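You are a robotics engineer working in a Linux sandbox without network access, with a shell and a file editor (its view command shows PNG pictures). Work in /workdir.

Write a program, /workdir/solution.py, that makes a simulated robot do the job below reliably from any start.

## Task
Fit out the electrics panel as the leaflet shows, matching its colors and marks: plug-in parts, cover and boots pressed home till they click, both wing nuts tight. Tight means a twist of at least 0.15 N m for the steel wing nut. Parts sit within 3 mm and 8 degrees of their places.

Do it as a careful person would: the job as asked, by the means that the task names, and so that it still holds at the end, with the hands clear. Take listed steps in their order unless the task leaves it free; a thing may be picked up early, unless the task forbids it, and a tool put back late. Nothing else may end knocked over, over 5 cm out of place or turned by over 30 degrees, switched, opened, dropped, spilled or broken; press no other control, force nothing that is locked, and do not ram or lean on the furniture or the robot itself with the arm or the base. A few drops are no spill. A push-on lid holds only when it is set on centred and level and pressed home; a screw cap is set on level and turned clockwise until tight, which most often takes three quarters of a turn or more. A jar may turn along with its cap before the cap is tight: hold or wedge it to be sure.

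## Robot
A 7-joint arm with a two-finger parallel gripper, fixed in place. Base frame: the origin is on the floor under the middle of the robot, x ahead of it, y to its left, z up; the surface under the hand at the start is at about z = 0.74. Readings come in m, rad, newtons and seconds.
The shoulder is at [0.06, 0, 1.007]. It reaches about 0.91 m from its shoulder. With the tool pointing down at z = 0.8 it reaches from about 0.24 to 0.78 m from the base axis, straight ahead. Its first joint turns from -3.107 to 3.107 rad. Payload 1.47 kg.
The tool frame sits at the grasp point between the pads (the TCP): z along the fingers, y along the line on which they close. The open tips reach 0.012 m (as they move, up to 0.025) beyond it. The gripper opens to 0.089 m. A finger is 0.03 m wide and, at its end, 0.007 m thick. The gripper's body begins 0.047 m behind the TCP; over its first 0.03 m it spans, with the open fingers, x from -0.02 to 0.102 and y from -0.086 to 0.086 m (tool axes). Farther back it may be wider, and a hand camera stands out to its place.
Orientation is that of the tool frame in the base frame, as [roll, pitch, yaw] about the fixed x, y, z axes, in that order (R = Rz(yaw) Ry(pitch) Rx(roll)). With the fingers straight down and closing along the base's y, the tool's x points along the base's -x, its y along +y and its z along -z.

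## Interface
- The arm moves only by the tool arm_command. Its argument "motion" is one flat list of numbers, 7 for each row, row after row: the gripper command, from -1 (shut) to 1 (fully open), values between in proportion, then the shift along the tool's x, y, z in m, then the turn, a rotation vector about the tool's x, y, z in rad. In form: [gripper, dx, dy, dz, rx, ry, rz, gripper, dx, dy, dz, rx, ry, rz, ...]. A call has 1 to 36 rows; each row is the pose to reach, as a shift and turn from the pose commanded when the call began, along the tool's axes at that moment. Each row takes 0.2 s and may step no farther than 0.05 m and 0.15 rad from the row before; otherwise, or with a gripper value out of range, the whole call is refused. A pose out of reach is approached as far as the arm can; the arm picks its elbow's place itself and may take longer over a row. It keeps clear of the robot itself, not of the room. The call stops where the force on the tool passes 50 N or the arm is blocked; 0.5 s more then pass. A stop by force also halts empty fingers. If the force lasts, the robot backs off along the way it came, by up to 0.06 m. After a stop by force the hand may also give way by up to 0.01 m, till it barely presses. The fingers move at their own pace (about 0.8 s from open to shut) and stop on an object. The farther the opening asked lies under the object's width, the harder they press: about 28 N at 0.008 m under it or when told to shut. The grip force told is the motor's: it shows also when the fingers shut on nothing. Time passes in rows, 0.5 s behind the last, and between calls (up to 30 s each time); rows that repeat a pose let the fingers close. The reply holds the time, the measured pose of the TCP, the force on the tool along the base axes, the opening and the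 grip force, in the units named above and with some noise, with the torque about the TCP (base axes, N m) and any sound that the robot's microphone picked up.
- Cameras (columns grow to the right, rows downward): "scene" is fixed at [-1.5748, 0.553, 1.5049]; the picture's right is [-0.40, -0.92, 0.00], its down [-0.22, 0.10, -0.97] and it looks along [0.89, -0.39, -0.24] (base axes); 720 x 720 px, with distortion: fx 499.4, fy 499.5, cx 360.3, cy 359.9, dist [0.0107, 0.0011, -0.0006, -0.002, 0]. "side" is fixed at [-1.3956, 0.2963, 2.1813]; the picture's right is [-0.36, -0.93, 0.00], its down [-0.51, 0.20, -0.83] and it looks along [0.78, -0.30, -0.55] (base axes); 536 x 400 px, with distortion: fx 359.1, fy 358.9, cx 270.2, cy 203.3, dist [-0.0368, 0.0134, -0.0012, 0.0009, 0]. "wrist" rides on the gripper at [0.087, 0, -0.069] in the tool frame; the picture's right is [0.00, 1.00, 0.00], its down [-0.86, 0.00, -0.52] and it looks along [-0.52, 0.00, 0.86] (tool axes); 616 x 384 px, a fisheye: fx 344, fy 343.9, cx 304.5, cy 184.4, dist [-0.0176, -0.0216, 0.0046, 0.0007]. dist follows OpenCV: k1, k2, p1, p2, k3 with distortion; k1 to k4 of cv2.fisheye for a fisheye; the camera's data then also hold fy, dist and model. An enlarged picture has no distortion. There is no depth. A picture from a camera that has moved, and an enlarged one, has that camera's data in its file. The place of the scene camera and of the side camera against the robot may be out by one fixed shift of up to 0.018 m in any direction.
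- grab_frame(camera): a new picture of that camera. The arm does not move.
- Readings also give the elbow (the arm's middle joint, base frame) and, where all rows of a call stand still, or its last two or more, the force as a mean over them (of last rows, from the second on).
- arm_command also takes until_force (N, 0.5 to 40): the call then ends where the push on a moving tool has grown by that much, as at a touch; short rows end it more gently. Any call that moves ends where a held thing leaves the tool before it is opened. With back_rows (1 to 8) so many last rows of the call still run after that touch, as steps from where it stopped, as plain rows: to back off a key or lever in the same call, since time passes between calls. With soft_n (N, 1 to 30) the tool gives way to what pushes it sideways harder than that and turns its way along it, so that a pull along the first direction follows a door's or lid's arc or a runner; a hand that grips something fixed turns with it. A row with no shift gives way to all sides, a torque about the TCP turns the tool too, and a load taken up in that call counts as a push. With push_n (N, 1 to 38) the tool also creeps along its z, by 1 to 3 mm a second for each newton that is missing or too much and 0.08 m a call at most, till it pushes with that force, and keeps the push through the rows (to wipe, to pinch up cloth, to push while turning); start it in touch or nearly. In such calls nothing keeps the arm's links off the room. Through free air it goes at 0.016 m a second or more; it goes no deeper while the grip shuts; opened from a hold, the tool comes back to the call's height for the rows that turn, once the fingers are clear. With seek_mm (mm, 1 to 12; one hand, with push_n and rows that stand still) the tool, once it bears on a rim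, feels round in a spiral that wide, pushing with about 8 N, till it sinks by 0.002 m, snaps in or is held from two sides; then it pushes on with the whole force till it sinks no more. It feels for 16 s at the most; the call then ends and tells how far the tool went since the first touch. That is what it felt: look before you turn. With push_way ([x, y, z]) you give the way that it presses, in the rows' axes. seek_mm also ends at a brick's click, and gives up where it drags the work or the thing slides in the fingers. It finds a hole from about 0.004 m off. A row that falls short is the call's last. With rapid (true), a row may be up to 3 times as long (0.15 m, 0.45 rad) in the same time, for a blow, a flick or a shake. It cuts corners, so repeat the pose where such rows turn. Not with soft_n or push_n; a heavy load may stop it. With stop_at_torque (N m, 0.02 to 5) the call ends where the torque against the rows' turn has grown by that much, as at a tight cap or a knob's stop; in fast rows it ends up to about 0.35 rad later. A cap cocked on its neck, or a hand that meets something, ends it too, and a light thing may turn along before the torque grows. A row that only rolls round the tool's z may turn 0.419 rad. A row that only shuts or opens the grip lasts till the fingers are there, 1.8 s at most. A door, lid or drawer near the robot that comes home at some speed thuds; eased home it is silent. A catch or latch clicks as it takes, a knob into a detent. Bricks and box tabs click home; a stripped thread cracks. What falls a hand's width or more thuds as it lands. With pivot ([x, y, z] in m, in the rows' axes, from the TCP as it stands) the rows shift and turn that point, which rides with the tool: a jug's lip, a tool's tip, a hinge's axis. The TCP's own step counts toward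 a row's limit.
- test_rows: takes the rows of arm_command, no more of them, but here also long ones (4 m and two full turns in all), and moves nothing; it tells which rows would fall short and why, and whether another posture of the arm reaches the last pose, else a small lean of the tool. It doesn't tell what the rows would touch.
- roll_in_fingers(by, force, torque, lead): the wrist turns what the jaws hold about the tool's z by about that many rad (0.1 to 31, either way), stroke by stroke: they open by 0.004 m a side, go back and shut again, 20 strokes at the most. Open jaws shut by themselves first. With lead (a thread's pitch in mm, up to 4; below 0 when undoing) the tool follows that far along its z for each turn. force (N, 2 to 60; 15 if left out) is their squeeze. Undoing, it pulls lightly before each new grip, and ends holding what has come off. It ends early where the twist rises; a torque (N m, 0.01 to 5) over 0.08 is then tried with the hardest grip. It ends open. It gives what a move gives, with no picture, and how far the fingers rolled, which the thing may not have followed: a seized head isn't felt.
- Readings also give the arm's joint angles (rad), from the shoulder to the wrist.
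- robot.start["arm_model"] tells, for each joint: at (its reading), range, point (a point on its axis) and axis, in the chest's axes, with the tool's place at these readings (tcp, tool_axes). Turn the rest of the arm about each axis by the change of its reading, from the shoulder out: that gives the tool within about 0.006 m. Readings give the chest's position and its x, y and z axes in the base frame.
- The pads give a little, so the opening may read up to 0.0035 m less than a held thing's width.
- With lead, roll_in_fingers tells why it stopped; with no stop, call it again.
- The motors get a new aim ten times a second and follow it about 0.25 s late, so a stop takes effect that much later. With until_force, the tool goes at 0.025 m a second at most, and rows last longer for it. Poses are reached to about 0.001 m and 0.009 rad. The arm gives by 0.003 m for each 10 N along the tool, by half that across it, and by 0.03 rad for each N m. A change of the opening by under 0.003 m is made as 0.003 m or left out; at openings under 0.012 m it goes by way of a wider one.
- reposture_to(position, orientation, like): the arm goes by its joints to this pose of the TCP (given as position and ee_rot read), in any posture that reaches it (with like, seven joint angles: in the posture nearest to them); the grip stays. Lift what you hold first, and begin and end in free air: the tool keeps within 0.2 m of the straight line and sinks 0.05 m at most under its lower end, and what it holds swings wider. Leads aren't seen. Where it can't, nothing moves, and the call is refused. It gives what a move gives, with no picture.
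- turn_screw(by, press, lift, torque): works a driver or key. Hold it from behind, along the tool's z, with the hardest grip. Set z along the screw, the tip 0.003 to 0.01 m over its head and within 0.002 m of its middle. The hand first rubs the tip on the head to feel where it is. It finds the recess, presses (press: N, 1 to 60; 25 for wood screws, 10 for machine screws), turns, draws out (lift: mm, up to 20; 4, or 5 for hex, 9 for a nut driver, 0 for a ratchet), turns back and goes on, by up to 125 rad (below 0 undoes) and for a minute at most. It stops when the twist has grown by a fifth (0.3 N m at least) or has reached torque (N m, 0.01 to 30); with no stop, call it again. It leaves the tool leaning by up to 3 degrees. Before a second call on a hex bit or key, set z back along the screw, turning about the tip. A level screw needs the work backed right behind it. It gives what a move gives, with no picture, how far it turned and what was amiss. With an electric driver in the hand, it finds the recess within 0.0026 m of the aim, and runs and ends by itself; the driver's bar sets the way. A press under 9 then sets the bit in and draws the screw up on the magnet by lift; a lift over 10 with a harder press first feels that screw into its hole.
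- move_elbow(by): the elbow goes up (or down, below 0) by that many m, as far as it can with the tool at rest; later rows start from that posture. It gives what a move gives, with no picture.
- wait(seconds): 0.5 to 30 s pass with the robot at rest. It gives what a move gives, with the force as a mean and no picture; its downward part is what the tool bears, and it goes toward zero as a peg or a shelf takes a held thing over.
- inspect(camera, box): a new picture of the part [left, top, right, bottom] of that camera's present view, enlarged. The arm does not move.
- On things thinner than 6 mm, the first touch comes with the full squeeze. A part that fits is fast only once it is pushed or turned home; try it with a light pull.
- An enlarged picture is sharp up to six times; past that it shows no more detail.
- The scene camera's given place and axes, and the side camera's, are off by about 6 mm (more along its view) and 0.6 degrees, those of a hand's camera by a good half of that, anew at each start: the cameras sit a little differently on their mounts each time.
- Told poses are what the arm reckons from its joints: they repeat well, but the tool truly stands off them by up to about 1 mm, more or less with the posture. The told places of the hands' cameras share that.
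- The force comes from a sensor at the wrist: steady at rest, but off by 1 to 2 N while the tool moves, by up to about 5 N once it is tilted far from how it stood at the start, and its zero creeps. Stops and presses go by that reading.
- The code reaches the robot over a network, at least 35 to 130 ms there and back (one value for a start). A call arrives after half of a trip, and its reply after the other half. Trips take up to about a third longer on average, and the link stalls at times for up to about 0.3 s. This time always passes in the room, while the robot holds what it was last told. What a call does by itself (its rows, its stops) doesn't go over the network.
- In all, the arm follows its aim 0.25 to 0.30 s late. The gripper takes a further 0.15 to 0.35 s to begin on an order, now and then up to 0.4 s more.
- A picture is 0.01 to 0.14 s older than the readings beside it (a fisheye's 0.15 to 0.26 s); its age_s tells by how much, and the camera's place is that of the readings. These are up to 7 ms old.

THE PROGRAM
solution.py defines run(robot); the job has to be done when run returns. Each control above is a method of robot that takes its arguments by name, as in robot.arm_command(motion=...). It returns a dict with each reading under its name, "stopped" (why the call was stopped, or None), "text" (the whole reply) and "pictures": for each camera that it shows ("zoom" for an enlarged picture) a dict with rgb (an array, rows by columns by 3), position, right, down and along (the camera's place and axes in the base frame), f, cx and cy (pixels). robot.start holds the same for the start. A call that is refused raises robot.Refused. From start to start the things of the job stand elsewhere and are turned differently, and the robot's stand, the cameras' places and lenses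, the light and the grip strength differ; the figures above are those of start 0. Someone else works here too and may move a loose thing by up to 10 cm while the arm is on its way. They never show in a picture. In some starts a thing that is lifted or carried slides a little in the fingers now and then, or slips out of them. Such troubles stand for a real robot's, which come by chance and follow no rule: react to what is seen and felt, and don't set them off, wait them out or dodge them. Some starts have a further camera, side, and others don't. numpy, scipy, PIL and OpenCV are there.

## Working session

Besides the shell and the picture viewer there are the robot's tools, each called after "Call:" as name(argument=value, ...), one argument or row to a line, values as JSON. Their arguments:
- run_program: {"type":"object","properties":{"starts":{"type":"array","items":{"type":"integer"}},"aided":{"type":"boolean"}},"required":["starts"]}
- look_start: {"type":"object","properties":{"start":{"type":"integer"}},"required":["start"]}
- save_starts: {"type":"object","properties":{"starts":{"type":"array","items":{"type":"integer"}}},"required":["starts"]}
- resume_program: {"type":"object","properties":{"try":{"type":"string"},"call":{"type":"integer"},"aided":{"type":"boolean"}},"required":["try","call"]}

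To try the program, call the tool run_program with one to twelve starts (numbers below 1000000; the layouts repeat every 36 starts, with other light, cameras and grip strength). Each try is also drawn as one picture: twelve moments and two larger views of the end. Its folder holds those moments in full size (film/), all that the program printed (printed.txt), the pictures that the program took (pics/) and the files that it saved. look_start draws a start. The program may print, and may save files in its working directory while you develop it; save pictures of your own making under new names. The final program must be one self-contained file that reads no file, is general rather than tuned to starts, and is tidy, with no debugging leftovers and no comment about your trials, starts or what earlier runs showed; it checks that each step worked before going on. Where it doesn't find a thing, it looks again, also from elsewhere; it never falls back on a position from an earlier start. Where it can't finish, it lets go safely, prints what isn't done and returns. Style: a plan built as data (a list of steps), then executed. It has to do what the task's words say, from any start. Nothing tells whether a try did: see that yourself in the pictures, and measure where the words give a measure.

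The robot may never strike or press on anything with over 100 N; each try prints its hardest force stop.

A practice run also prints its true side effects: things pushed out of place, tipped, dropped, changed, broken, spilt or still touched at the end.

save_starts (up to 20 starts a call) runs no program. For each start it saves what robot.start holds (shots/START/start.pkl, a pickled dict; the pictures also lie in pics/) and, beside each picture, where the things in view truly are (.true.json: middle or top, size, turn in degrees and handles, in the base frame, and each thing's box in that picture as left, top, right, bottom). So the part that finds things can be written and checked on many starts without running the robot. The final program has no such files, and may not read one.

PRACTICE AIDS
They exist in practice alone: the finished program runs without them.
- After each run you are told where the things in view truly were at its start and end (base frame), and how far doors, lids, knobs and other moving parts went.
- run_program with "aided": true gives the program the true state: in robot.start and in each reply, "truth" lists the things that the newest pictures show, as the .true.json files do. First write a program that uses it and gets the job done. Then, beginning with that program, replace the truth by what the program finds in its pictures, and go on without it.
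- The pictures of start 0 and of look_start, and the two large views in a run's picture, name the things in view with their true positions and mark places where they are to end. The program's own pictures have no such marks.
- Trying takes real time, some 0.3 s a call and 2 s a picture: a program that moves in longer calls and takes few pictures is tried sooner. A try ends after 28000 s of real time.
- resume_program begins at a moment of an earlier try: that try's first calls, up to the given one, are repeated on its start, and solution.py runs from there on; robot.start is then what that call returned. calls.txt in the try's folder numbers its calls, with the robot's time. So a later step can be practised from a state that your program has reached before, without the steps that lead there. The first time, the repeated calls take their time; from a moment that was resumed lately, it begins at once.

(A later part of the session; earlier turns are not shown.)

```bash
cd /workdir; cat src/25_kinds.py src/30_vision.py
```

```text
class Grip:
    """One way for the jaws to stand to a part, with the shifts at which the pads still cover it well."""

    def __init__(self, shape, face, size, width, share, turn):
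        self.shape, self.size, self.width, self.share, self.turn = shape, size, width, share, turn
        self.tips = face @ spin(turn * Y)
        self.base = self.tips @ shift(0, 0, -fingertip(width))

    def shifts(self):
        """Shifts of the tool along its own axes, and how poor the hold is at each."""
        grid = np.array([(x, 0, z) for x in np.arange(-18, 19, 1.5) for z in np.arange(-6, 22, 0.5 if min(self.size) < 3 else 1)])
        steps = np.linspace(-1, 1, 9)
        patch = carry(spin(-self.turn * Y), [(u * self.size[0], 0, v * self.size[1]) for u in steps for v in steps])
        x, z = grid[:, :1], grid[:, 2:]
        covered = ((np.abs(patch[:, 0] - x) < 14.5) & (np.abs(patch[:, 2] - z + 18.7) < 18.3)).mean(1)
        hull = carry(inverse(self.tips), self.shape.hull)
        wide = hull[np.abs(hull[:, 1]) > self.width / 2 + 0.6]
        good = (covered >= self.share * covered.max()) & ~((np.abs(wide[:, 0] - x) < 16) & (wide[:, 2] < z + 1)).any(1)
        return grid[good], (2 * (1 - covered / covered.max()) + 0.01 * np.abs(grid).sum(1))[good]


def across(angles, width, length, low, high, lean=180, share=0.5, aside=0.0, cost=0.0):
    """Holds on a part's sides: the pads are to cover this length, between these heights."""
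    return [(frame(level(angle * DEG), -Z, (aside, 0, (low + high) / 2)), (length / 2, (high - low) / 2), width,
             lean, share, cost) for angle in angles]


def slab_holds(width, asides):
    """Holds on the edges of a flat part: a firm one at its middle, and slighter ones for fetching it from afar."""
    slight = [hold for aside in asides for hold in across(OVER_Y, width, 10, 2, 5.5, 50, 0.45, aside, 4.0)]
    return across(OVER_Y, width, 20, 0.5, 5.5, lean=40, share=0.35) + slight


def endwise(angles, low, high, length, depth, aside=0.0, cost=3.0):
    """Holds from a part's top to its foot, good only for fetching it."""
    return [(frame(cross(side * Z, level(angle * DEG)), level(angle * DEG), (aside, 0, (low + high) / 2)),
             (length / 2, depth / 2), high - low, 70, 0.7, cost) for angle in angles for side in (1, -1)]


def on_sides(count):
    return [spin(90 * DEG * X) @ spin(2 * np.pi * k / count * Z) for k in range(count)]


class Kind:
    """A sort of thing: its shape and chief paint, how it may lie and where the jaws may take it."""

    def __init__(self, shape, paint, rests, holds=(), odd=(), turns=1, guises=1, steady=1, firm=None, edge=3.5,
                 rolls=False):
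        self.shape, self.paint, self.holds, self.firm, self.edge = shape, paint, holds, firm, edge
        self.turns, self.guises, self.steady, self.rolls = turns, guises, steady, rolls
        self.usual = len(rests)
        self.rests = [shift(-carry(R, shape.middle) * (1, 1, 0) - carry(R, shape.hull)[:, 2].min() * Z) @ R
                      for R in (*rests, *odd)]

    def grips(self):
        """All grips, with their costs and the tool's axes in the part's frame."""
        found = [(Grip(self.shape, face, size, width, share, turn * DEG), cost)
                 for face, size, width, lean, share, cost in self.holds
                 for turn in range(-170, 181, 10) if abs(turn) <= lean]
        grips, costs = zip(*found)
        return grips, np.array(costs), np.array([grip.base[:3, :3] for grip in grips])

    def twins(self, T):
        """The poses that are the same as this one."""
        return [T @ spin(2 * np.pi * k / self.turns * Z) for k in range(self.turns)]

    def lookalikes(self, T):
        """The poses that only marks and blades tell from this one."""
        return [T @ spin(2 * np.pi * k / self.guises * Z) for k in range(self.guises)]


UPRIGHT, FLIPPED = [np.eye(4)], [spin(np.pi * X)]
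OVER_X, OVER_Y, ALL_ROUND = (90, 270), (0, 180), range(0, 360, 15)


def fuse_kind(colour):
    holds = across(OVER_X, 18.95, 4.6, 3.3, 12, share=0.3) + across(OVER_Y, 5.06, 18, 3.3, 12)
    for aside, length, cost in ((0, 12, 3.0), (4.6, 4, 5.0), (-4.6, 4, 5.0)):
        holds += endwise(OVER_X, -6.6, 12.3, length, 1, aside, cost)
    return Kind(fuse_shape(colour), colour, on_sides(1), holds, on_sides(4)[1:2] + UPRIGHT + FLIPPED, turns=2, firm=5.06)


def boot_kind(colour):
    return Kind(Shape(1.0).cylinder(0, 0, 8, 0, 15, colour, bevel=2.0).done(), colour, UPRIGHT,
                across(ALL_ROUND, 16, 6, 7, 13, share=0.6), on_sides(1), turns=24, rolls=True)


KINDS = {
    'panel': Kind(PANEL, 'slate', UPRIGHT),
    'leaflet': Kind(leaflet_shape(), 'white', UPRIGHT),
    'battery': Kind(battery_shape(), 'black', UPRIGHT, across(OVER_Y, 57.6, 30, 56, 82, lean=30, share=0.8), guises=2),
    'pad': Kind(Shape(2.5).box(0, 0, 111, 57, 0, 6, 'rust', bevel=1.0).done(), 'rust', UPRIGHT,
                slab_holds(57, (0, -20, 20, -40, 40)), turns=2),
    'squeezed pad': Kind(Shape(2.5).box(0, 0, 111, 55.2, 0, 6, 'rust', bevel=1.0).done(), 'rust', UPRIGHT),
    'bar': Kind(bar_shape(), 'metal', UPRIGHT, slab_holds(17.8, (0, -12, 12)), turns=2),
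    'ignition unit': Kind(ignition_shape(), 'blue', [spin(18 * DEG * Y), spin(-18 * DEG * Y)] + UPRIGHT,
                          across(OVER_X, 50, 30, 2, 18, lean=60) + across(OVER_Y, 78, 30, 2, 18), guises=2, steady=2),
    'cover': Kind(Shape(2.5).box(0, 0, 34, 123, 0, 23.4, 'clear', bevel=0.5).done(), 'clear', UPRIGHT,
                  across(OVER_X, 34, 30, 6, 22, lean=40), turns=2, edge=1.2),
    'flasher': Kind(flasher_shape(), 'orange', on_sides(12),
                    across(ALL_ROUND, 30, 8, 2, 28) + endwise(range(0, 360, 30), -11, 30, 20, 20), UPRIGHT + FLIPPED,
                    guises=18, steady=13, rolls=True),
    'relay': Kind(relay_shape(), 'black', on_sides(4),
                  across(OVER_X + OVER_Y, 27.9, 26, 1, 24) + endwise(OVER_X + OVER_Y, -11, 25, 20, 20), UPRIGHT + FLIPPED,
                  guises=4, steady=5),
    'wing nut': Kind(nut_shape(), 'metal', on_sides(1),
                     across(OVER_X, 33.6, 5, 10, 16, share=0.95) + across(OVER_Y, 2.9, 28, 10, 16, lean=0)
                     + endwise(OVER_X, 0, 16.8, 26, 3), UPRIGHT, turns=2, firm=2.9, rolls=True),
    'red boot': boot_kind('red'),
    'black boot': boot_kind('black'),
    'rest': Kind(rest_shape(), 'wood', UPRIGHT),
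    'rack': Kind(rack_shape(), 'white', UPRIGHT, turns=2),
    'cradle': Kind(cradle_shape(), 'wood', UPRIGHT, turns=2),
    **{f'{colour} fuse': fuse_kind(colour) for colour in FUSES},
}


# ---------------------------------------------------------------- pictures

# Colours as shares of the table's, the spread of their hue and of their lightness, and how far shade deepens
# and glare bleaches them.
PAINTS = {
    'slate': ((0.42, 0.48, 0.62), 0.035, 0.4, None), 'black': ((0.28, 0.29, 0.34), 0.035, 0.5, None),
    'white': ((1.15, 1.21, 1.38), 0.016, 0.3, None), 'metal': ((1.0, 1.06, 1.25), 0.018, 0.6, None),
    'clear': ((0.78, 0.81, 0.87), 0.011, 0.3, None), 'table': ((1.0, 1.0, 1.0), 0.008, 0.4, None),
    'rust': ((0.87, 0.37, 0.27), 0.035, 0.4, None), 'wood': ((0.82, 0.65, 0.47), 0.016, 0.5, None),
    'blue': ((0.33, 0.58, 1.17), 0.035, 0.6, (-0.2, 0.25)), 'red': ((1.05, 0.32, 0.34), 0.03, 0.6, (-0.2, 0.45)),
    'orange': ((1.14, 0.62, 0.19), 0.035, 0.5, (0, 0.2)), 'yellow': ((1.2, 1.1, 0.42), 0.022, 0.5, (-0.3, 0.25)),
    'beige': ((1.11, 0.96, 0.73), 0.012, 0.35, (-0.05, 0.2)), 'green': ((0.37, 0.92, 0.56), 0.04, 0.6, (-0.45, 0.3)),
}


def tone(rgb):
    total = rgb.sum(-1, keepdims=True) + 0.06
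    return np.concatenate([(rgb[..., ::2] + 0.02) / total, np.log(total)], -1)


def table_tint(rgb):
    """The colour of the table, taken as the commonest of the warm, light ones in a picture."""
    pixels = rgb[::4, ::4].reshape(-1, 3).astype(np.float32)
    warmth = pixels[:, 1] - pixels[:, 2] + 0.2 * pixels.sum(1)
    return np.median(pixels[warmth >= np.percentile(warmth, 70)], axis=0)


def camera_pose(picture):
    T = shift(np.asarray(picture['position']) * 1000)
    T[:3, :3] = Rotation.from_matrix(np.column_stack([picture[axis] for axis in ('right', 'down', 'along')])).as_matrix()
    return T


class View:
    """An undistorted picture with the pose of the camera that took it."""

    def __init__(self, picture, mount=np.eye(4), cover=(), tint=None):
        self.rgb = np.asarray(picture['rgb'], np.uint8)
        self.tint = tint if tint is not None else table_tint(self.rgb)
        self.told = camera_pose(picture)
        self.focal, self.centre = picture['f'], np.array([picture['cx'], picture['cy']])
        self.cover = list(cover)
        self.layers = {}
        self.lines = np.full((*self.rgb.shape[:2], 2), 100, np.uint8)
        self.remount(mount)

    def remount(self, mount):
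        self.pose = self.told @ mount
        self.eye = self.pose[:3, 3]

    def project(self, points):
        local = (points - self.eye) @ self.pose[:3, :3]
        return local[..., :2] / np.maximum(local[..., 2:], 1.0) * self.focal + self.centre

    def rays(self, pixels):
        flat = (np.asarray(pixels, float) - self.centre) / self.focal
        return np.concatenate([flat, np.ones_like(flat[..., :1])], -1) @ self.pose[:3, :3].T

    def ground(self, pixels, height):
        rays = self.rays(pixels)
        return self.eye + rays * ((height - self.eye[2]) / np.minimum(rays[..., 2:], -1e-3))

    def scale(self, point):
        """Pixels to the millimetre at a point."""
        return self.focal / max((point - self.eye) @ self.pose[:3, 2], 1.0)

    def holds(self, pixels, border=2):
        size = np.array(self.rgb.shape[1::-1])
        return ((pixels > border) & (pixels < size - 1 - border)).all(-1)

    def slopes(self, pixels, blur):
        """Colour gradients at some pixels; the root evens them out between dark and bright things."""
        blur = 2 ** (round(2 * np.log2(np.clip(blur, 1, 12))) / 2)
        stride = round(blur / 1.25)
        if blur not in self.layers:
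            soft = cv2.GaussianBlur(16 * np.sqrt(self.rgb + np.float32(8)), (0, 0), blur)
            self.layers[blur] = [np.rint(cv2.Sobel(soft, cv2.CV_32F, *d)[::stride, ::stride] * 16 * blur).astype(np.int16)
                                 for d in ((1, 0), (0, 1))]
        return [sample(layer, pixels / stride) / np.float32(128) for layer in self.layers[blur]]

    def likeness(self, paint):
        """How near each pixel comes to a paint, from 0 to 250."""
        if paint not in self.layers:
            colour, hue, light, gloss = PAINTS[paint]
            pure = tone(np.array(colour))
            glare = (tone(np.array(PAINTS['white'][0])) - pure) * (1, 1, 0)
            root = np.linalg.cholesky(np.linalg.inv(np.diag([hue, hue, light]) ** 2 + np.outer(glare, glare) * 0.2 ** 2)).T / 2
            off, glare = cv2.transform(self.tones(), np.column_stack([root, -root @ pure])), np.float32(root @ glare)
            if gloss:
                off -= np.clip(off @ glare / (glare @ glare), *gloss)[..., None] * glare
            self.layers[paint] = np.rint(250 / (1 + cv2.transform(off * off, np.ones((1, 3)))) ** 2).astype(np.uint8)
        return self.layers[paint]

    def tones(self):
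        if 'tone' not in self.layers:
            self.layers['tone'] = tone(cv2.GaussianBlur(self.rgb / np.float32(self.tint), (0, 0), 1.0)).astype(np.float16)
        return self.layers['tone'].astype(np.float32)

    def contrast(self, pixels, normals, blur):
        """Strength of the edges that cross the normals at these pixels."""
        dx, dy = self.slopes(pixels, blur)
        nx, ny = normals[..., :1].astype(np.float32), normals[..., 1:].astype(np.float32)
        across, along = (np.sqrt(np.einsum('...i,...i', v, v)) for v in (dx * nx + dy * ny, dy * nx - dx * ny))
        return np.maximum(across - 1.5 * along, 0)

    def busyness(self, scale):
        """How near each pixel is to edges that no known thing accounts for, from 0 to 250."""
        if 'busy' not in self.layers:
            pixels = np.dstack(np.meshgrid(*(np.arange(0, size, 2) for size in self.rgb.shape[1::-1])))
            strength = sum((slope ** 2).sum(-1) for slope in self.slopes(pixels, 0.5 * scale))
            fresh = strength / (strength + 30) * (self.lines[::2, ::2] == 100).all(-1)
            near = np.clip(cv2.GaussianBlur(np.float32(fresh), (0, 0), 1.5 * scale) / 0.3, 0, 1)
            self.layers['busy'] = cv2.resize(np.uint8(250 * near ** 2), self.rgb.shape[1::-1])
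        return self.layers['busy']

    def discount(self, shape, T, others=()):
        """Notes where a known thing's edges run, so that they don't speak for another."""
        points, pixels, normals, _ = self.edges(shape, T, others)
        for point, pixel, (x, y) in zip(points, pixels, normals):
            scale = self.scale(point)
            ends = np.rint(pixel + np.outer((1, -1), (y, -x)) * scale * shape.step / 2).astype(int).tolist()
            cv2.line(self.lines, *ends, (200 * x * x, 100 + 200 * x * y), int(min(2 * scale, 4 + scale)) + 1)

    def novelty(self, pixels, normals):
        x, y = normals.T
        alike = np.einsum('...i,...i', sample(self.lines, pixels) / 100 - 1, np.column_stack([x * x - y * y, 2 * x * y]))
        return 1 - 0.75 * np.clip(alike, 0, 1) ** 4

    def edges(self, shape, T, others=()):
        points, along, outer = shape.outline(T, self.eye, [*self.cover, *others])
        pixels = self.project(points)
        tangent = unit(self.project(points + 0.1 * along) - pixels)
        keep = self.holds(pixels, 4)
        return points[keep], pixels[keep], (tangent[:, ::-1] * (1, -1))[keep], outer[keep]


def sample(image, pixels):
    flat = np.asarray(pixels, np.float32).reshape(-1, 2)
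    count = len(flat)
    flat = np.resize(flat, (count // 1024 + 1, 1024, 2))
    values = cv2.remap(image, flat, None, cv2.INTER_LINEAR, borderMode=cv2.BORDER_REPLICATE)
    return values.reshape(-1, *image.shape[2:])[:count].reshape(pixels.shape[:-1] + image.shape[2:])


def match_edges(view, shape, T, reach, others=()):
    """Pairs the model's edges with the picture's: points, lever rows (mm to mm), offsets and weights."""
    points, pixels, normals, outer = view.edges(shape, T, others)
    if not len(points):
        return np.zeros((0, 3)), np.zeros((0, 3)), np.zeros(0), np.zeros(0)
    scale = view.scale(points.mean(0))
    width = max(reach * scale, 2.0)
    steps = np.linspace(-width, width, 21)
    line = pixels[:, None] + normals[:, None] * steps[:, None]
    strength = view.contrast(line, normals[:, None], width / 6)
    peak = (strength[:, 1:-1] >= strength[:, :-2]) & (strength[:, 1:-1] > strength[:, 2:])
    merit = peak * np.sqrt(strength[:, 1:-1]) * np.exp(-1.2 * (steps[1:-1] / width) ** 2)
    rows, best = np.arange(len(points)), merit.argmax(1) + 1
    before, at, after = (strength[rows, best + k] for k in (-1, 0, 1))
    offset = steps[best] + 0.5 * (after - before) / np.maximum(2 * at - before - after, 1e-6) * width / 10
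    weight = (merit.max(1) > 0) * at ** 2 / (at ** 2 + 25) * np.where(outer, 1.0, 0.6)
    local = (points - view.eye) @ view.pose[:3, :3]
    rows = np.column_stack([normals, -(normals * local[:, :2]).sum(1) / local[:, 2]])
    rows = rows * view.focal / local[:, 2:] / scale @ view.pose[:3, :3].T
    return points, rows, np.clip(offset, -width, width) / scale, weight


def robust_step(rows, offsets, weights, reach, prior, drift):
    """Least squares that drops outliers; the prior pulls the unknowns toward -drift."""
    step = np.zeros(rows.shape[1])
    for limit in (1.2, 0.8, 0.6, 0.5):
        trust = weights * np.maximum(1 - ((offsets - rows @ step) / (limit * reach)) ** 2, 0) ** 2
        trust /= (0.3 + 0.5 * reach) ** 2
        step = np.linalg.solve(rows.T @ (rows * trust[:, None]) + prior,
                               rows.T @ (trust * offsets) - prior @ drift)
    return step


def fit(shape, T, views, slack, reaches=(3, 2, 1, 0.6, 0.4), others=(), axes=np.eye(3)):
    """Moves a pose until its edges lie on those in the views.

    The slack tells how far it may shift (mm) along and turn (degrees) about the given axes.
    """
    prior = np.diag(1 / (np.array(slack) * [1, 1, 1, DEG, DEG, DEG]) ** 2)
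    drift = np.zeros(6)
    for reach in reaches:
        middle = carry(T, shape.middle)
        points, rows, offsets, weights = joined([match_edges(v, shape, T, reach, others) for v in views])
        rows = np.hstack([rows @ axes, cross(points - middle, rows) @ axes])
        step = robust_step(rows, offsets, weights, reach, prior, drift)
        drift += step
        T = shift(middle + axes @ step[:3]) @ spin(axes @ step[3:]) @ shift(-middle) @ T
    return T


def fit_mount(sightings, mount, T, reaches):
    """Finds how the camera sits on its mount together with the pose of the panel.

    A sighting is a view, a shape, its pose (None for the panel's) and, if known, where the view itself shows it.
    """
    prior = np.diag(1 / np.array([50, 50, 50, 0.002, 0.002, 1, 8, 8, 8, 0.02, 0.02, 0.02]) ** 2)
    for reach in reaches:
        blocks = []
        for view, shape, held, shown in sightings:
            view.remount(mount)
            pose = T if held is None else held
            near = pose if shown is None else view.pose @ shown
            points, rows, offsets, weights = match_edges(view, shape, near, reach if shown is None else 1.0)
            offsets = offsets + (rows * (points - carry(pose @ inverse(near), points))).sum(1)
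            axes = view.pose[:3, :3]
            panel = np.hstack([rows, cross(points - T[:3, 3], rows)]) * (held is None)
            camera = -np.hstack([rows @ axes, cross(points - view.eye, rows) @ axes])
            blocks.append((np.hstack([panel, camera]), offsets, weights))
        drift = np.r_[0, 0, 0, cross(Z, T[:3, 2])[:2], 0, mount[:3, 3], rotvec(mount)]
        step = robust_step(*joined(blocks), reach, prior, drift)
        T = shift(T[:3, 3] + step[:3]) @ spin(step[3:6]) @ shift(-T[:3, 3]) @ T
        mount = mount @ shift(step[6:9]) @ spin(step[9:])
    for view, *_ in sightings:
        view.remount(mount)
    return mount, T
```

```bash
cd /workdir; cat src/35_search.py src/40_arm.py
```

```text
def agreement(kind, T, view, blur, others=(), offsets=np.zeros((1, 2)), most=400):
    """How well a view shows a thing's edges and its paints at each pixel offset, and how much of it is in view."""
    points, pixels, normals, outer = (a[::1 + len(a) // most] for a in view.edges(kind.shape, T, others))
    spots, weights, paints = kind.shape.faces(T, view.eye, [*view.cover, *others])
    spots = view.project(spots)
    weights = weights * view.holds(spots)
    if len(points) < 5 or not weights.any():
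        return np.zeros((2, len(offsets))), 0.0
    pixels = pixels + offsets[:, None]
    strength = view.contrast(pixels, normals, blur * view.scale(points.mean(0))) ** 2
    support = strength / (strength + kind.edge ** 2) * view.novelty(pixels, normals)
    shares = np.where(outer, 1.0, 0.4)[:, None] * (normals @ np.linalg.eigh(normals.T @ normals)[1]) ** 2
    edges = np.sqrt((support @ shares.sum(1) / shares.sum()) * (support @ shares / (shares.sum(0) + 1e-9)).min(1))
    colours = sum(sample(view.likeness(paint), spots[paints == paint] + offsets[:, None]) @ weights[paints == paint]
                  for paint in set(paints))
    return np.array([edges, colours / 250 / weights.sum()]), weights.sum()


def rating(kind, T, views, others=(), play=0.8):
    """How well the views agree with a thing at this pose, from 0 to 1; each view may be off by some play."""
    total, weight = np.zeros(2), 1e-6
    for view in views:
        steps = np.linspace(-play, play, 5) * view.scale(T[:3, 3])
        shares, seen = agreement(kind, T, view, 0.3, others, np.array(list(itertools.product(steps, steps))), 200)
        total, weight = total + seen * shares[:, shares[0].argmax()], weight + seen
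    return total[0] / weight * np.sqrt(total[1] / weight)


def exposure(shape, T, views, others):
    """Falls from 1 toward 0 where other things would hide most of a thing from all views."""
    shares = [shape.faces(T, view.eye, others)[1].sum() / shape.faces(T, view.eye)[1].sum() for view in views]
    return min(1.0, 1.6 * max(shares, default=0.0))


def ranked(rated):
    return sorted(rated, key=lambda item: -item[0])


def sweep(kind, view, ground, reach, others=()):
    """The likeliest rough poses of a thing on a patch of ground, with their odds: a few usual ones and one of each odd sort."""
    grain = kind.shape.radius / 11
    steps = np.arange(-(reach // grain), reach // grain + 1) * grain
    moves = np.array([(x, y, 0) for x in steps for y in steps]) @ ground[:3, :3].T
    middle = carry(ground, kind.rests[0][2, 3] * Z)
    offsets = view.project(middle + moves) - view.project(middle)
    found = collections.defaultdict(list)
    for index, rest in enumerate(kind.rests):
        turns = kind.turns if abs(rest[2, 2]) > 0.99 else 1
        for yaw in np.arange(0, 360 / turns, 12 if turns < 12 else 360):
            T = ground @ spin(yaw * DEG * Z) @ rest
            edges, colours = agreement(kind, T, view, 0.7 * grain, others, offsets, most=70)[0]
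            merit = edges * np.sqrt(colours)
            found[index if index >= kind.usual else 0].append((merit.max(), shift(moves[merit.argmax()]) @ T))
    return [(0.8 if odd else 1.0, T) for odd, poses in found.items() for _, T in ranked(poses)[:1 if odd else 3]]


def align(kind, T, view, reach, others=()):
    """Shifts a pose on the level to where a view agrees with it best."""
    middle, steps = carry(T, kind.shape.middle), np.linspace(-reach, reach, 25)
    moves = np.array([(x, y, 0) for x in steps for y in steps])
    edges, colours = agreement(kind, T, view, reach / 16, others, view.project(middle + moves) - view.project(middle), 200)[0]
    return shift(moves[np.argmax(edges * np.sqrt(colours))]) @ T


def settle(kind, T, views, others=(), loose=1.0):
    """Fits a rough pose of a lying thing to the views."""
    grain = kind.shape.radius / 11
    reaches = np.geomspace(2 * grain, max(0.5, 1.2 / max(view.scale(T[:3, 3]) for view in views)), 5)
    tilt = loose if len(kind.rests) > 1 else 0.1
    return fit(kind.shape, T, views, (10, 10, 0.3 * loose, tilt, tilt, 15), reaches, others)


def blobs(kind, view, height, count, others=()):
    """Places where a view has most of a kind's chief paint outside other things, with how much."""
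    scale = view.scale(view.ground(np.array(view.rgb.shape[1::-1]) / 2, height))
    size = 0.7 * scale * np.sqrt(np.ptp(carry(kind.rests[0], kind.shape.hull)[:, :2], axis=0).prod())
    paint = view.likeness(kind.paint).copy()
    if kind.shape.radius < 20:
        paint = cv2.multiply(paint, view.busyness(scale), scale=1 / 250)
    for shape, T in others:
        corners = np.clip(view.project(carry(T, shape.hull)), -9000, 9000)
        cv2.fillConvexPoly(paint, cv2.convexHull(corners.astype(np.int32)), 0)
    shrink = min(1.0, 12 / size)
    paint, bare = (cv2.resize(image / np.float32(250), None, fx=shrink, fy=shrink, interpolation=cv2.INTER_AREA)
                   for image in (paint, view.likeness('table')))
    size *= shrink
    merit = cv2.GaussianBlur(paint, (0, 0), 0.35 * size) - 0.7 * cv2.GaussianBlur(paint, (0, 0), size)
    rows, columns = np.nonzero((merit == ndimage.maximum_filter(merit, int(1.5 * size))) & (merit > 0.04))
    best = np.argsort(-merit[rows, columns])[:count]
    rows, columns = rows[best], columns[best]
    points = view.ground((np.column_stack([columns, rows]) + 0.5) / shrink - 0.5, height)
    return list(zip(merit[rows, columns], points, cv2.GaussianBlur(bare, (0, 0), 1.3 * size)[rows, columns]))


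def find_leaflet(panel, views):
    """The leaflet's pose: where its foot parts white paper from bare table, behind the panel."""
    grid = np.array(list(itertools.product(range(260, 380, 6), range(-180, 181, 8))))
    along = np.linspace(-205, 205, 11)
    paper = [(-93, y, 6) for y in along] + [(-96 + h / 2, y, h) for y in (-205, 205) for h in range(15, 90, 15)]
    table = [(-102, y, 0) for y in along] + [(x, y, 0) for y in (-220, 220) for x in range(-96, -66, 6)]
    best = (0.0, None)
    for yaw in np.arange(-15, 16, 2) * DEG:
        total = seen = 0
        for view, (paint, spots) in itertools.product(views, (('metal', paper), ('table', table))):
            pixels = view.project(carry(panel, carry(spin(yaw * Z), spots) + np.c_[grid, 0 * grid[:, 0]][:, None]))
            inside = view.holds(pixels)
            total, seen = total + (sample(view.likeness(paint), pixels) * inside).sum(1, float), seen + inside.sum(1)
        merit = total / (seen + 5)
        if merit.max() > best[0]:
            best = merit.max(), panel @ shift(*grid[merit.argmax()], 0) @ spin(yaw * Z)
    return best[1]


# ---------------------------------------------------------------- the arm

LENS = shift(87, 0, -69) @ spin(-0.5428 * Y) @ spin(90 * DEG * Z)
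TABLE, MAST = 740.0, np.array([-95.0, 160.0])


def hand_pose(point, face, lean=0.0):
    """The tool at a point with its camera on the side `face` and its fingers pointing that way by `lean`."""
    return frame(level(face), -Z, point) @ spin(lean * Y)


class Chain:
    """The arm's kinematics."""

    def __init__(self, start):
        model = start['arm_model']
        axes, origin = np.array(start['chest axes']).T, np.array(start['chest position']) * 1000
        self.zero = np.array(model['at'])
        self.bounds = np.array(model['range']) + np.outer([0.12] * 6 + [0.27], (1, -1))
        self.points = np.array(model['point']) * 1000 @ axes.T + origin
        self.axes = unit(model['axis']) @ axes.T
        self.tool = shift(axes @ np.array(model['tcp']) * 1000 + origin)
        self.tool[:3, :3] = Rotation.from_matrix(axes @ np.array(model['tool_axes']).T).as_matrix()

    def forward(self, q):
        T, points, axes = np.eye(4), [], []
        for point, axis, angle in zip(self.points, self.axes, q - self.zero):
            points.append(carry(T, point))
            axes.append(T[:3, :3] @ axis)
            joint = spin(axis * angle)
            joint[:3, 3] = point - joint[:3, :3] @ point
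            T = T @ joint
        return T @ self.tool, np.array(points), np.array(axes)

    def converge(self, goal, q, bounds, pull=0.0):
        """The posture within bounds that comes nearest to a pose, and whether it gets there."""
        pull = np.diag([0, 0, 2e-4, 0, 1e-5, 0, 0]) * pull
        for _ in range(40):
            T, points, axes = self.forward(q)
            error = np.r_[(goal[:3, 3] - T[:3, 3]) / 300, cv2.Rodrigues(goal[:3, :3] @ T[:3, :3].T)[0].ravel()]
            J = np.hstack([cross(axes, T[:3, 3] - points) / 300, axes]).T
            for _ in range(2):
                step = np.linalg.solve(J.T @ J + pull + 1e-3 * np.eye(7), J.T @ error - pull @ q)
                J = J * ~np.where(step > 0, q >= bounds[:, 1], q <= bounds[:, 0])
            before, q = q, np.clip(q + step / max(1.0, np.abs(step).max() / 0.5), *bounds.T)
            if np.abs(q - before).max() < 0.005:
                break
        return q, np.linalg.norm(error) < 0.012 and self.free(points)

    def solve(self, goal, near=None):
        """Joint angles with the elbow up (or near given ones) and every joint well inside its range, or None."""
        wrist = carry(goal, (0, 0, -250)) - self.points[0]
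        if np.linalg.norm(wrist) > 790:
            return None
        if near is None:
            near = np.array([heading(wrist), 0.2, 0, 1.4, 0, 1.2, 0])
            near = self.converge(goal, near, np.vstack([self.bounds[:6], (-9, 9)]), 1.0)[0]
            near[6] = (near[6] + np.pi) % (2 * np.pi) - np.pi
        q, there = self.converge(goal, np.clip(near, *self.bounds.T), self.bounds)
        return q if there else None

    def reaches(self, *poses):
        """Whether the arm gets to all these poses with its elbow well up, and in much the same posture."""
        postures = list(itertools.takewhile(lambda q: q is not None and abs(q[2]) < 0.45, map(self.solve, poses)))
        return len(postures) == len(poses) and np.ptp(postures, axis=0).max() < 0.9

    @staticmethod
    def free(points):
        """Whether the elbow keeps clear of the camera mast on the robot's stand."""
        return np.linalg.norm(points[3, :2] - MAST) > 85

    def above(self, T, height, near):
        """A pose at a height over another, drawn toward the middle of the arm's reach if need be, and its posture."""
        outward = (T[:3, 3] - self.points[0]) * (1, 1, 0)
        inward = unit(outward) * np.sign(450 - np.linalg.norm(outward))
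        rise = max(height - T[2, 3], 0)
        for share in (0, 0.3, 0.6, 1) if rise else (0,):
            pose = shift(rise * Z + share * min(rise, 150) * inward) @ T
            posture = self.solve(pose, near)
            if posture is not None:
                return pose, posture
        return T, near

    def swing(self, first, last, depth=2):
        """Postures that lead from one to another without the tool sagging or swinging wide."""
        A, B, M = (self.forward(q)[0] for q in (first, last, (first + last) / 2))
        off = M[:3, 3] - (A[:3, 3] + B[:3, 3]) / 2
        if depth and (not -25 < off[2] < 50 or np.linalg.norm(off) > 120):
            middle = self.solve(shift(-off[2] * Z) @ M, (first + last) / 2)
            if middle is not None:
                return self.swing(first, middle, depth - 1) + self.swing(middle, last, depth - 1)
        return [last]


class Trouble(Exception):
    """A step didn't go as planned."""


class Arm:
    """Moves the tool to poses and takes pictures."""

    def __init__(self, robot):
        self.robot, self.chain = robot, Chain(robot.start)
        self.mount, self.sounds = np.eye(4), []
        self.lens = robot.start['pictures']['wrist']
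        self.read(robot.start)
        self.aim, self.opening, self.seat = self.pose, self.gap, inverse(self.pose) @ camera_pose(self.lens)

    def read(self, reply):
        self.reply, self.still = reply, False
        self.pose = shift(np.array(reply['position']) * 1000)
        self.pose[:3, :3] = Rotation.from_euler('xyz', reply['ee_rot']).as_matrix()
        self.gap, self.force = reply['finger_gap'] * 1000, np.array(reply['ft_force'])
        self.torque, self.joints = np.array(reply['torque']), np.array(reply['joint angles'])
        self.sounds += [line for line in reply['text'].splitlines() if line.startswith('heard')]

    def clicked(self):
        return any(word in sound for sound in self.sounds for word in ('snap', 'click'))

    def send(self, poses, **options):
        """Goes through poses; tells whether it came to the end of them."""
        grip = float(np.clip(self.opening / 44.4 - 1, -1, 1))
        for chunk in (poses[first:first + 36] for first in range(0, len(poses), 36)):
            rows = [inverse(self.aim) @ T for T in chunk]
            motion = [float(value) for T in rows for value in (grip, *T[:3, 3] / 1000, *rotvec(T))]
            self.read(self.robot.arm_command(motion=motion, **options))
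            self.aim = self.pose if self.reply['stopped'] else chunk[-1]
            if self.reply['stopped']:
                return False
        return True

    def line(self, goal, step=20.0, turn=0.1, rest=0, **options):
        return self.send(between(self.aim, goal, step, turn) + [goal] * rest, **options)

    def touch(self, goal, force, step=2.5):
        """Goes straight toward a pose until something resists; tells how far short of it the tool is."""
        way, lag = unit(goal[:3, 3] - self.aim[:3, 3]), self.aim[:3, 3] - self.pose[:3, 3]
        start, goal = (shift(lag - (lag @ way) * way) @ T for T in (self.aim, goal))
        arrived = self.send(between(start, goal, step, 0.1), until_force=force)
        short = (goal[:3, 3] - self.pose[:3, 3]) @ way
        self.aim = goal if arrived else shift(-short * way) @ goal
        return short

    def push(self, floor, limit):
        """Bears straight down till there is a click, the force is at its limit or the tool is at the floor."""
        self.rest()
        start, zero = self.aim, self.force
        while not self.clicked() and self.pose[2, 3] > floor and (self.force - zero)[2] < limit - 2:
            force = self.force - zero
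            ease = np.clip(force[:2] / 7, -1, 1) * (force[2] > 4)
            if not self.line(shift(*ease, -np.clip((limit - force[2]) / 3.5, 1.2, 2.4)) @ self.aim, rest=1):
                break
        self.rest()
        self.line(shift((self.pose[2, 3] - start[2, 3]) * Z) @ start)
        return self.clicked()

    def seek(self, force):
        """Feels round on a rim for the hole below."""
        self.send([self.aim] * 2, push_n=force, seek_mm=4, push_way=(-self.aim[2, :3]).tolist())
        self.aim = self.pose

    def twist(self, angle, descent, step, torque):
        """Rolls the tool along a thread; tells whether it came to the end before the torque grew too much."""
        start, shares = self.aim, np.linspace(0, 1, 2 + int(abs(angle) / step))[1:]
        return self.send([start @ shift(k * descent * Z) @ spin(k * angle * Z) for k in shares], stop_at_torque=torque)

    def grip(self, opening):
        if opening != self.opening:
            self.opening = opening
            self.send([self.aim] * 2)

    def gripping(self):
        return self.gap > max(self.opening, 0) + 1.3

    def route(self, goal, obstacles, load):
        """The lowest free way to a pose: where to rise to, and the postures from there."""
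        chain, hand = self.chain, joined([hand_boxes(round(self.gap)), *load])
        posture = chain.solve(goal)
        for room, height in itertools.product((12, 4), TABLE + np.array([0, 60, 90, 130, 180, 240, 320, 400])):
            if posture is None:
                break
            (start, first), (end, last) = chain.above(self.aim, height, self.joints), chain.above(goal, height, posture)
            stops = chain.swing(first, last)
            way = (chain.forward(q) for a, b in zip([first] + stops, stops)
                   for q in np.linspace(a, b, 2 + int(abs(b - a).max() / 0.07)))
            slants = [T for A, B in ((self.aim, start), (goal, end)) if np.linalg.norm((A - B)[:2, 3]) > 1
                      for T in between(A, B, 12, 1)]
            if all(chain.free(points) and clearance(moved(hand, T), obstacles, horizon=13)[0] > room for T, points, _ in way) \
                    and all(clearance(moved(hand, T), obstacles)[0] > 2 for T in slants):
                return start, stops
        raise Trouble('there is no free way')

    def travel(self, goal, obstacles, load=()):
        distance, angle = apart(self.aim, goal)
        if distance > 8 or angle > 0.15:
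            start, stops = self.route(goal, obstacles, load)
            if start[2, 3] > self.aim[2, 3] + 1:
                self.line(start, step=30)
                self.confirm(start)
            for posture in stops:
                self.reposture(posture, goal)
        if not np.allclose(self.aim, goal, atol=1e-3):
            self.line(goal, step=30)
            self.confirm(goal)

    def reposture(self, posture, goal, depth=2):
        """Goes to a posture by the joints, in two legs where the arm won't do it in one."""
        T = self.chain.forward(posture)[0]
        T = goal if apart(T, goal)[0] < 5 else T
        try:
            self.read(self.robot.reposture_to(position=(T[:3, 3] / 1000).tolist(), like=posture.tolist(),
                                              orientation=Rotation.from_matrix(T[:3, :3]).as_euler('xyz').tolist()))
        except self.robot.Refused as refusal:
            if not depth:
                raise Trouble(f'the arm refused a move ({refusal})')
            for leg in ((self.joints + posture) / 2, posture):
                self.reposture(leg, goal, depth - 1)
        self.aim = T
        self.confirm(T)

    def confirm(self, goal):
        distance, angle = apart(self.pose, goal)
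        if distance > 6 or angle > 0.06:
            self.aim = self.pose
            raise Trouble(f'the arm fell short ({self.reply["stopped"]})')

    def rest(self):
        if not self.still:
            self.read(self.robot.wait(seconds=0.5))
            self.still = True

    def camera(self):
        return self.pose @ self.seat @ self.mount

    def pixel(self, points):
        """Where points lie in the wrist camera's fisheye picture."""
        local = carry(inverse(self.camera()), points)
        angle = np.arctan2(np.linalg.norm(local[..., :2], axis=-1), local[..., 2])
        bent = angle * np.polyval([*self.lens['dist'][::-1], 1], angle ** 2)
        return unit(local[..., :2]) * bent[..., None] * self.lens['f'] + (self.lens['cx'], self.lens['cy'])

    def picture(self, points, margin=0.0):
        """An enlarged picture that holds these points."""
        self.rest()
        points = np.atleast_2d(points)
        pixels = self.pixel(points)
        margin *= self.lens['f'] / np.linalg.norm(points.mean(0) - self.camera()[:3, 3])
        size = np.array(self.lens['rgb'].shape[1::-1])
        low = np.clip(pixels.min(0) - margin, 0, size - 20)
        high = np.clip(pixels.max(0) + margin, low + 20, size)
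        return self.robot.inspect(camera='wrist', box=[float(v) for v in (*low, *high)])['pictures']['zoom']


def between(A, B, step, turn):
    """Poses from A to B, without A."""
    distance, angle = apart(A, B)
    count = max(1, int(np.ceil(max(distance / step, angle / turn))))
    way, twist = B[:3, 3] - A[:3, 3], rotvec(inverse(A) @ B)
    return [shift(way * k / count) @ A @ spin(twist * k / count) for k in range(1, count + 1)]
```

```bash
cd /workdir; cat src/50_bench.py
```

```text
# ---------------------------------------------------------------- what is where

SURE, LIKELY, FAINT = 0.4, 0.33, 0.26


class Thing:
    def __init__(self, name, pose=None):
        self.name, self.kind, self.pose = name, KINDS[name], pose
        self.shape, self.fixed, self.handled = self.kind.shape, False, False
        self.last, self.haunts, self.enough = None, [], SURE

    def lose(self):
        if self.pose is not None:
            self.last, self.haunts, self.pose = self.pose, [self.middle()], None

    def middle(self):
        return carry(self.pose, self.shape.middle)


class Bench:
    """The things on the table, and the looking that keeps track of them."""

    def __init__(self, arm):
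        self.arm, self.tint = arm, None
        self.panel = Thing('panel')
        self.panel.fixed = True
        self.things = [self.panel]

    def known(self, *without):
        return [thing for thing in self.things if thing.pose is not None and thing not in without]

    def named(self, name):
        return next(thing for thing in self.things if thing.name == name)

    def others(self, *without):
        return [(thing.shape, thing.pose) for thing in self.known(*without)]

    def table(self):
        return TABLE if self.panel.pose is None else self.panel.pose[2, 3]

    def obstacles(self, *without):
        top = (np.array([[0, 0, self.table() - 100]]), np.eye(3)[None], np.array([[2000, 2000, 100]]))
        return joined([top, self.clutter(*without)]) if self.known(*without) else top

    def clutter(self, *without):
        return joined([moved(thing.shape.cases, thing.pose, 0.0 if thing.fixed else 1.5) for thing in self.known(*without)])

    def view(self, points, margin):
        arm = self.arm
        picture = arm.picture(points, margin)
        return View(picture, arm.mount, [(hand_shape(round(arm.gap)), arm.pose)], self.tint)

    def face(self, point, distance, side, tilt):
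        """Brings the camera to look at a point from one side, or from as near to that as the arm can."""
        obstacles = self.obstacles()
        tries = [(turn, tip) for turn in (0, 25, -25, 50, -50, 90, -90, 150) for tip in (0, -15, 15, -30, 30, -45, -60, -80)]
        for turn, tip in sorted(tries, key=lambda t: abs(t[0]) * (0.3 + np.sin(tilt)) + abs(t[1]) * 1.5):
            towards, slant = side + turn * DEG, tilt + tip * DEG
            T = hand_pose((0, 0, 0), towards, 20 * DEG - slant)
            T[:3, 3] = point + distance * (level(towards) * np.sin(slant) + Z * np.cos(slant)) - carry(T, LENS[:3, 3])
            if abs(slant) > 56 * DEG or clearance(moved(hand_boxes(89), T), obstacles, horizon=16)[0] < 15:
                continue
            if self.arm.chain.reaches(T):
                try:
                    return self.arm.travel(T, obstacles)
                except Trouble:
                    continue
        raise Trouble('the camera cannot get there')

    def find_panel(self):
        kind = self.panel.kind
        for angle in (20, 60, -25, 105, -70):
            point = 520 * level(angle * DEG) + TABLE * Z
            self.face(point, 560, angle * DEG, 0)
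            view = self.view(point, 300)
            rough = [T for _, spot, _ in blobs(KINDS['ignition unit'], view, TABLE + DECK, 3)
                     for _, T in sweep(kind, view, shift(spot - DECK * Z), 110)[:2]]
            rated = ranked((rating(kind, T, [view]), T) for T in (settle(kind, T, [view]) for T in rough))
            if rated and rated[0][0] > 0.45:
                T = rated[0][1]
                self.panel.pose = frame(level(heading(T[:3, 0])), Z, T[:3, 3])
                return
        raise Trouble('the panel is nowhere to be seen')

    def calibrate(self):
        """Measures the panel's place and the camera's seat from four sides."""
        arm, views, fingers = self.arm, [], []
        centre, ahead = carry(self.panel.pose, (0, 0, 15)), heading(self.panel.pose[:3, 0])
        for side, tilt in ((115, 38), (0, 0), (0, 35), (-115, 38)):
            self.face(centre, 380, ahead + side * DEG, tilt * DEG)
            views.append(self.view(centre, 140))
        self.face(carry(self.panel.pose, (60, -330, 0)), 300, ahead, 0)
        for gap in (24, 70):
            arm.grip(gap)
            view = self.view(carry(arm.pose, (0, 0, 5)), gap / 2 + 18)
            view.cover = []
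            fingers.append((view, hand_shape(round(arm.gap, 1)), arm.pose, None))
        self.measure(views, fingers)

    def measure(self, views, fingers):
        kind, mount, T = self.panel.kind, self.arm.mount, self.panel.pose
        for _ in range(2):
            shown = [fit(PANEL, align(kind, T, view, 28), [view], (8, 8, 8, 2, 2, 2), (5, 4, 3, 2, 1.5, 1)) for view in views]
            sightings = [(view, PANEL, None, inverse(view.pose) @ pose) for view, pose in zip(views, shown)]
            mount, T = fit_mount(sightings, mount, T, (40, 10, 3))
        mount, T = fit_mount([(view, PANEL, None, None) for view in views] + fingers, mount, T, (3, 2, 1.5, 1, 0.7, 0.5))
        if min(rating(kind, T, [view]) for view in views) < 0.55:
            raise Trouble('the panel could not be measured')
        self.arm.mount, self.panel.pose = mount, T

    def floor(self, thing, point):
        """The height of what a thing would lie on at a point."""
        if thing.shape.radius > 60 and not thing.handled:
            rest = self.named('rest').pose
            on_rest = rest is None or np.linalg.norm(carry(rest, (-30, 0, 0))[:2] - point[:2]) < 50
            return self.table() + RIB * (on_rest and thing.name in ('pad', 'bar'))
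        bearers = [other for other in self.known(thing) if other.fixed or other.name in ('rest', 'rack', 'cradle')]
        centres, axes, halves = joined([moved(other.shape.cases, other.pose) for other in bearers])
        local = np.einsum('kij,ki->kj', axes, np.c_[point[:2] - centres[:, :2], np.zeros(len(centres))])
        tops = centres[:, 2] + (np.abs(axes[:, 2]) * halves).sum(1)
        return tops[(np.abs(local) < halves).all(1)].max(initial=self.table())

    def landing(self, thing, eye, point):
        """Where the line of sight to a point first meets a thing lying on what is there."""
        rise = point[2] - self.floor(thing, np.zeros(3))
        for height in np.arange(105, 0, -3) if thing.handled else ():
            spot = point + (eye - point) * height / (eye - point)[2]
            if self.floor(thing, spot) + rise > spot[2]:
                return spot
        return point

    def grounded(self, thing):
        """A thing's pose, set level and exactly on what it lies on if its measured one is near to that."""
        T, middle, up = thing.pose, thing.middle(), thing.pose[2, :3]
        flat = unit(up * (np.abs(up) == np.abs(up).max()))
        flat = unit(up * (1, 1, 0)) if thing.kind.rolls and not flat[2] else flat
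        square = flat @ up > np.cos(9 * DEG)
        if square:
            T = shift(middle) @ spin(cross(T[:3, :3] @ flat, Z)) @ shift(-middle) @ T
        foot = T[:3, 3] if thing.kind.firm and T[2, 2] > 0.98 else min(carry(T, thing.shape.hull), key=lambda point: point[2])
        sunk = self.floor(thing, middle if square else foot) - foot[2]
        return shift(sunk * Z) @ T if -4 < sunk < (8 if thing.shape.radius > 60 and not thing.handled else 3) else T

    def grounds(self, thing, point):
        """What a thing near a point may lie on: each level that is there, and a ramp where it can lean on a low edge."""
        ways = np.array([X, Y, -X, -Y]) @ self.panel.pose[:3, :3].T
        floors = np.array([self.floor(thing, point + 8 * way) for way in ways]).round(1)
        grounds = [shift(*point[:2], floor) for floor in set(floors)]
        if 3 < np.ptp(floors) < 8:
            uphill = unit((floors - floors.min()) @ ways)
            grounds.append(shift(*point[:2], floors.max() - 2) @ spin(24 * DEG * cross(uphill, Z)))
        return grounds

    def guess(self, thing, view, views, point, reach):
        """The likeliest pose in which a thing may lie near a point, with its rating."""
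        kind, others = thing.kind, self.others(thing)
        views = [v for v in views if v is view or v.holds(v.project(point), -thing.shape.radius * v.scale(point) / 2)]
        poses = [(odds, settle(kind, T, views, others, 5.0 if len(views) > 1 else 0.5))
                 for ground in self.grounds(thing, point) for odds, T in sweep(kind, view, ground, reach, others)]
        return ranked((odds * self.credit(thing, T, views), T) for odds, T in poses)[0]

    def places(self, thing, views, count):
        """The places, so many on the panel and so many off it, where the views show most of a thing's paint."""
        kind, places = thing.kind, []
        top = self.floor(thing, np.zeros(3)) + carry(kind.rests[0], kind.shape.hull)[:, 2].max() * 0.8
        masks = [(other.shape, other.pose) for other in self.known(thing, self.panel)
                 if not thing.handled or other.kind.paint == kind.paint or other.shape.radius < 20]
        masks += [] if thing.handled else [(SOCKET_ROW, self.panel.pose)]
        spots = [(merit * (1 - np.abs(view.project(point) / view.rgb.shape[0] - 0.5).max() ** 4 * 8), point, bare, view)
                 for view in views for merit, point, bare in blobs(kind, view, top, 20, masks)]
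        for _, point, bare, view in ranked(spots):
            x, y, _ = carry(inverse(self.panel.pose), point)
            inside = abs(x) < 108 and abs(y - 3) < 162
            near = any(np.linalg.norm(point - other) < 0.8 * kind.shape.radius for other, _ in places)
            if (inside or bare > 0.2) and not near and sum(inside == where for _, where in places) < count:
                places.append((point, inside))
                yield self.landing(thing, view.eye, point), view

    def candidates(self, thing, views, count, wanted=1):
        """Rated poses of a thing at the likely places, till there are as many plain sightings as are wanted."""
        found, plain = [], []
        for point, view in self.places(thing, views, count):
            merit, T = self.guess(thing, view, views, point, 0.75 * thing.shape.radius)
            found.append((merit, T))
            if merit > 0.56 and not self.clashes(thing, T) and all(apart(T, other)[0] > 30 for other in plain):
                plain.append(T)
            if len(plain) == wanted:
                break
        return found

    def take_stock(self, things, views):
        """Finds things in the views, giving each place to the sort that fits it best; tells which are in doubt."""
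        sorts, sure = {thing.name: thing for thing in things}, []
        found = [(merit, T, name) for name, sort in sorts.items() for merit, T in
                 self.candidates(sort, views, 3 if sort.shape.radius > 30 else 8, sum(t.name == name for t in things))]
        for merit, T, name in ranked(found):
            thing = next((thing for thing in things if thing.name == name and thing.pose is None), None)
            if thing and merit > 0.18 and not self.clashes(thing, T):
                thing.pose = T
                sure += [thing] * int(merit > SURE)
        return [thing for thing in things if thing not in sure]

    def clashes(self, thing, T):
        """Whether a thing at this pose would lie deep inside another."""
        core, depth = moved(thing.shape.cases, T), max(4.5, thing.shape.radius / 4)
        return any(clearance(core, moved(other.shape.cases, other.pose))[0] < -depth
                   or np.linalg.norm(other.middle() - carry(T, thing.shape.middle)) < 5 for other in self.known(thing))

    def credit(self, thing, T, views):
        """A pose's rating, lowered where it is mostly hidden or may be just a printed mark of the thing's colour."""
        kind, others = thing.kind, self.others(thing)
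        marks = np.vstack([carry(other.pose, other.shape.spots[0][other.shape.spots[3] == kind.paint])
                           for other in self.known(thing) if other.fixed and other.kind.paint != kind.paint])
        printed = (np.linalg.norm((marks - carry(T, kind.shape.middle))[:, :2], axis=1) < 9).any()
        return rating(kind, T, views, others) * exposure(kind.shape, T, views, others) * (0.6 if printed else 1.0)

    def overlook(self):
        """Pictures of the whole table from above."""
        views = []
        for k, y in enumerate((-440, -220, 0, 220, 440)):
            for x in (-120, 130)[::1 if k % 2 else -1]:
                point = carry(self.panel.pose, (x, y, 0))
                self.face(point, 520, heading(point), 0)
                views.append(self.view(point, 165))
                views[-1].discount(PANEL, self.panel.pose)
        return views

    def survey(self, groups):
        """Finds all things, one group after the other, and looks closely at those in doubt."""
        views, doubtful = self.overlook(), []
        self.tint = np.median([view.tint for view in views], axis=0)
        for view in views:
            view.tint = self.tint
        self.things = [self.panel, Thing('leaflet', find_leaflet(self.panel.pose, views)), Thing('rest')]
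        for names in groups:
            self.things += [Thing(name) for name in names]
            doubtful += self.take_stock(self.things[-len(names):], views)
            if 'bar' in names:
                self.infer_rest()
        for thing in doubtful:
            with contextlib.suppress(Trouble):
                self.locate(thing)

    def infer_rest(self):
        """The wooden rest is mostly hidden, but the pad and the bar on it tell where it is."""
        pad, bar = self.named('pad').pose, self.named('bar').pose
        if pad is None or bar is None:
            raise Trouble('the pad and the bar are not to be seen')
        side = np.sign(pad[:3, 1] @ (pad - bar)[:3, 3])
        self.named('rest').pose = frame(level(heading(side * pad[:3, 1])), Z, np.r_[pad[:2, 3], self.table()])

    def refine(self, thing, T, views):
        """The rating and pose of the best fit near a pose, among those that look alike."""
        kind, others = thing.kind, self.others(thing)
        pose = fit(kind.shape, T, views, (6, 6, 6, 10, 10, 10), (6, 4, 3, 2, 1), others)
        starts = [(T, (3, 3, 3, 8, 8, 8), 0.0) for T in kind.lookalikes(pose)]
        if len(kind.rests) == 1:
            flat = frame(level(heading(pose[:3, 0])), Z, pose[:3, 3])
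            starts += [(T, (3, 3, 3, 0.1, 0.1, 8), 0.05) for T in kind.lookalikes(flat)]
        poses = [(fit(kind.shape, T, views, slack, (3, 2, 1.4, 1, 0.6, 0.4), others), bonus) for T, slack, bonus in starts]
        return ranked((self.credit(thing, T, views) + bonus, T) for T, bonus in poses)[0]

    def examine(self, thing):
        """Looks at a thing closely from two sides, measures its pose and rates it."""
        middle, radius = thing.middle(), thing.shape.radius
        lying = abs(thing.pose[2, 2]) < 0.7
        side, views = heading(thing.pose[:3, 2] if lying else middle), []
        turn = 100 * DEG * np.sign(np.sin(heading(middle) - side) + 1e-9)
        for towards in (side, side + turn):
            self.face(middle, 190 + 1.5 * radius, towards, 32 * DEG)
            views.append(self.view(middle, radius + 10))
            views[-1].discount(PANEL, self.panel.pose)
        merit, thing.pose = self.refine(thing, thing.pose, views)
        if merit < 0.6:
            other = self.refine(thing, self.guess(thing, views[0], views, middle, 0.7 * radius)[1], views)
            merit, thing.pose = other if other[0] > merit + 0.06 else (merit, thing.pose)
        thing.pose = self.grounded(thing)
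        return merit

    def search(self, thing, point):
        """Candidates for a thing round a point."""
        views = []
        for turn in (-70, 70):
            self.face(point, 450, heading(point) + turn * DEG, 14 * DEG)
            views.append(self.view(point, 135 + thing.shape.radius))
            views[-1].discount(PANEL, self.panel.pose)
        return [self.guess(thing, views[0], views, point, thing.shape.radius)] + self.candidates(thing, views, 6, 2)

    def leads(self, thing):
        """Poses worth a close look: where a thing was, near there, and then anywhere on the table."""
        if thing.last is not None:
            yield thing.last
        for point in thing.haunts + [None]:
            found = self.candidates(thing, self.overlook(), 10, 3) if point is None \
                else self.search(thing, np.r_[point[:2], self.floor(thing, point)])
            yield from [T for merit, T in ranked(found) if merit > 0.18 and not self.clashes(thing, T)][:3]

    def locate(self, thing):
        """Makes sure of where a thing lies, settling for a faint likeness only when there is no better one."""
        thing.lose()
        seen = []
        for T in self.leads(thing):
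            if any(apart(T, other)[0] < 3 and apart(T, other)[1] < 0.3 for _, other in seen):
                continue
            thing.pose = T
            merit = self.examine(thing)
            seen.append((merit, thing.pose))
            if merit > (thing.enough if T is thing.last else SURE):
                return
            thing.pose = None
        if not seen or ranked(seen)[0][0] < FAINT:
            raise Trouble(f'the {thing.name} is nowhere to be seen')
        merit, thing.pose = ranked(seen)[0]
        thing.enough = 0.85 * merit
```

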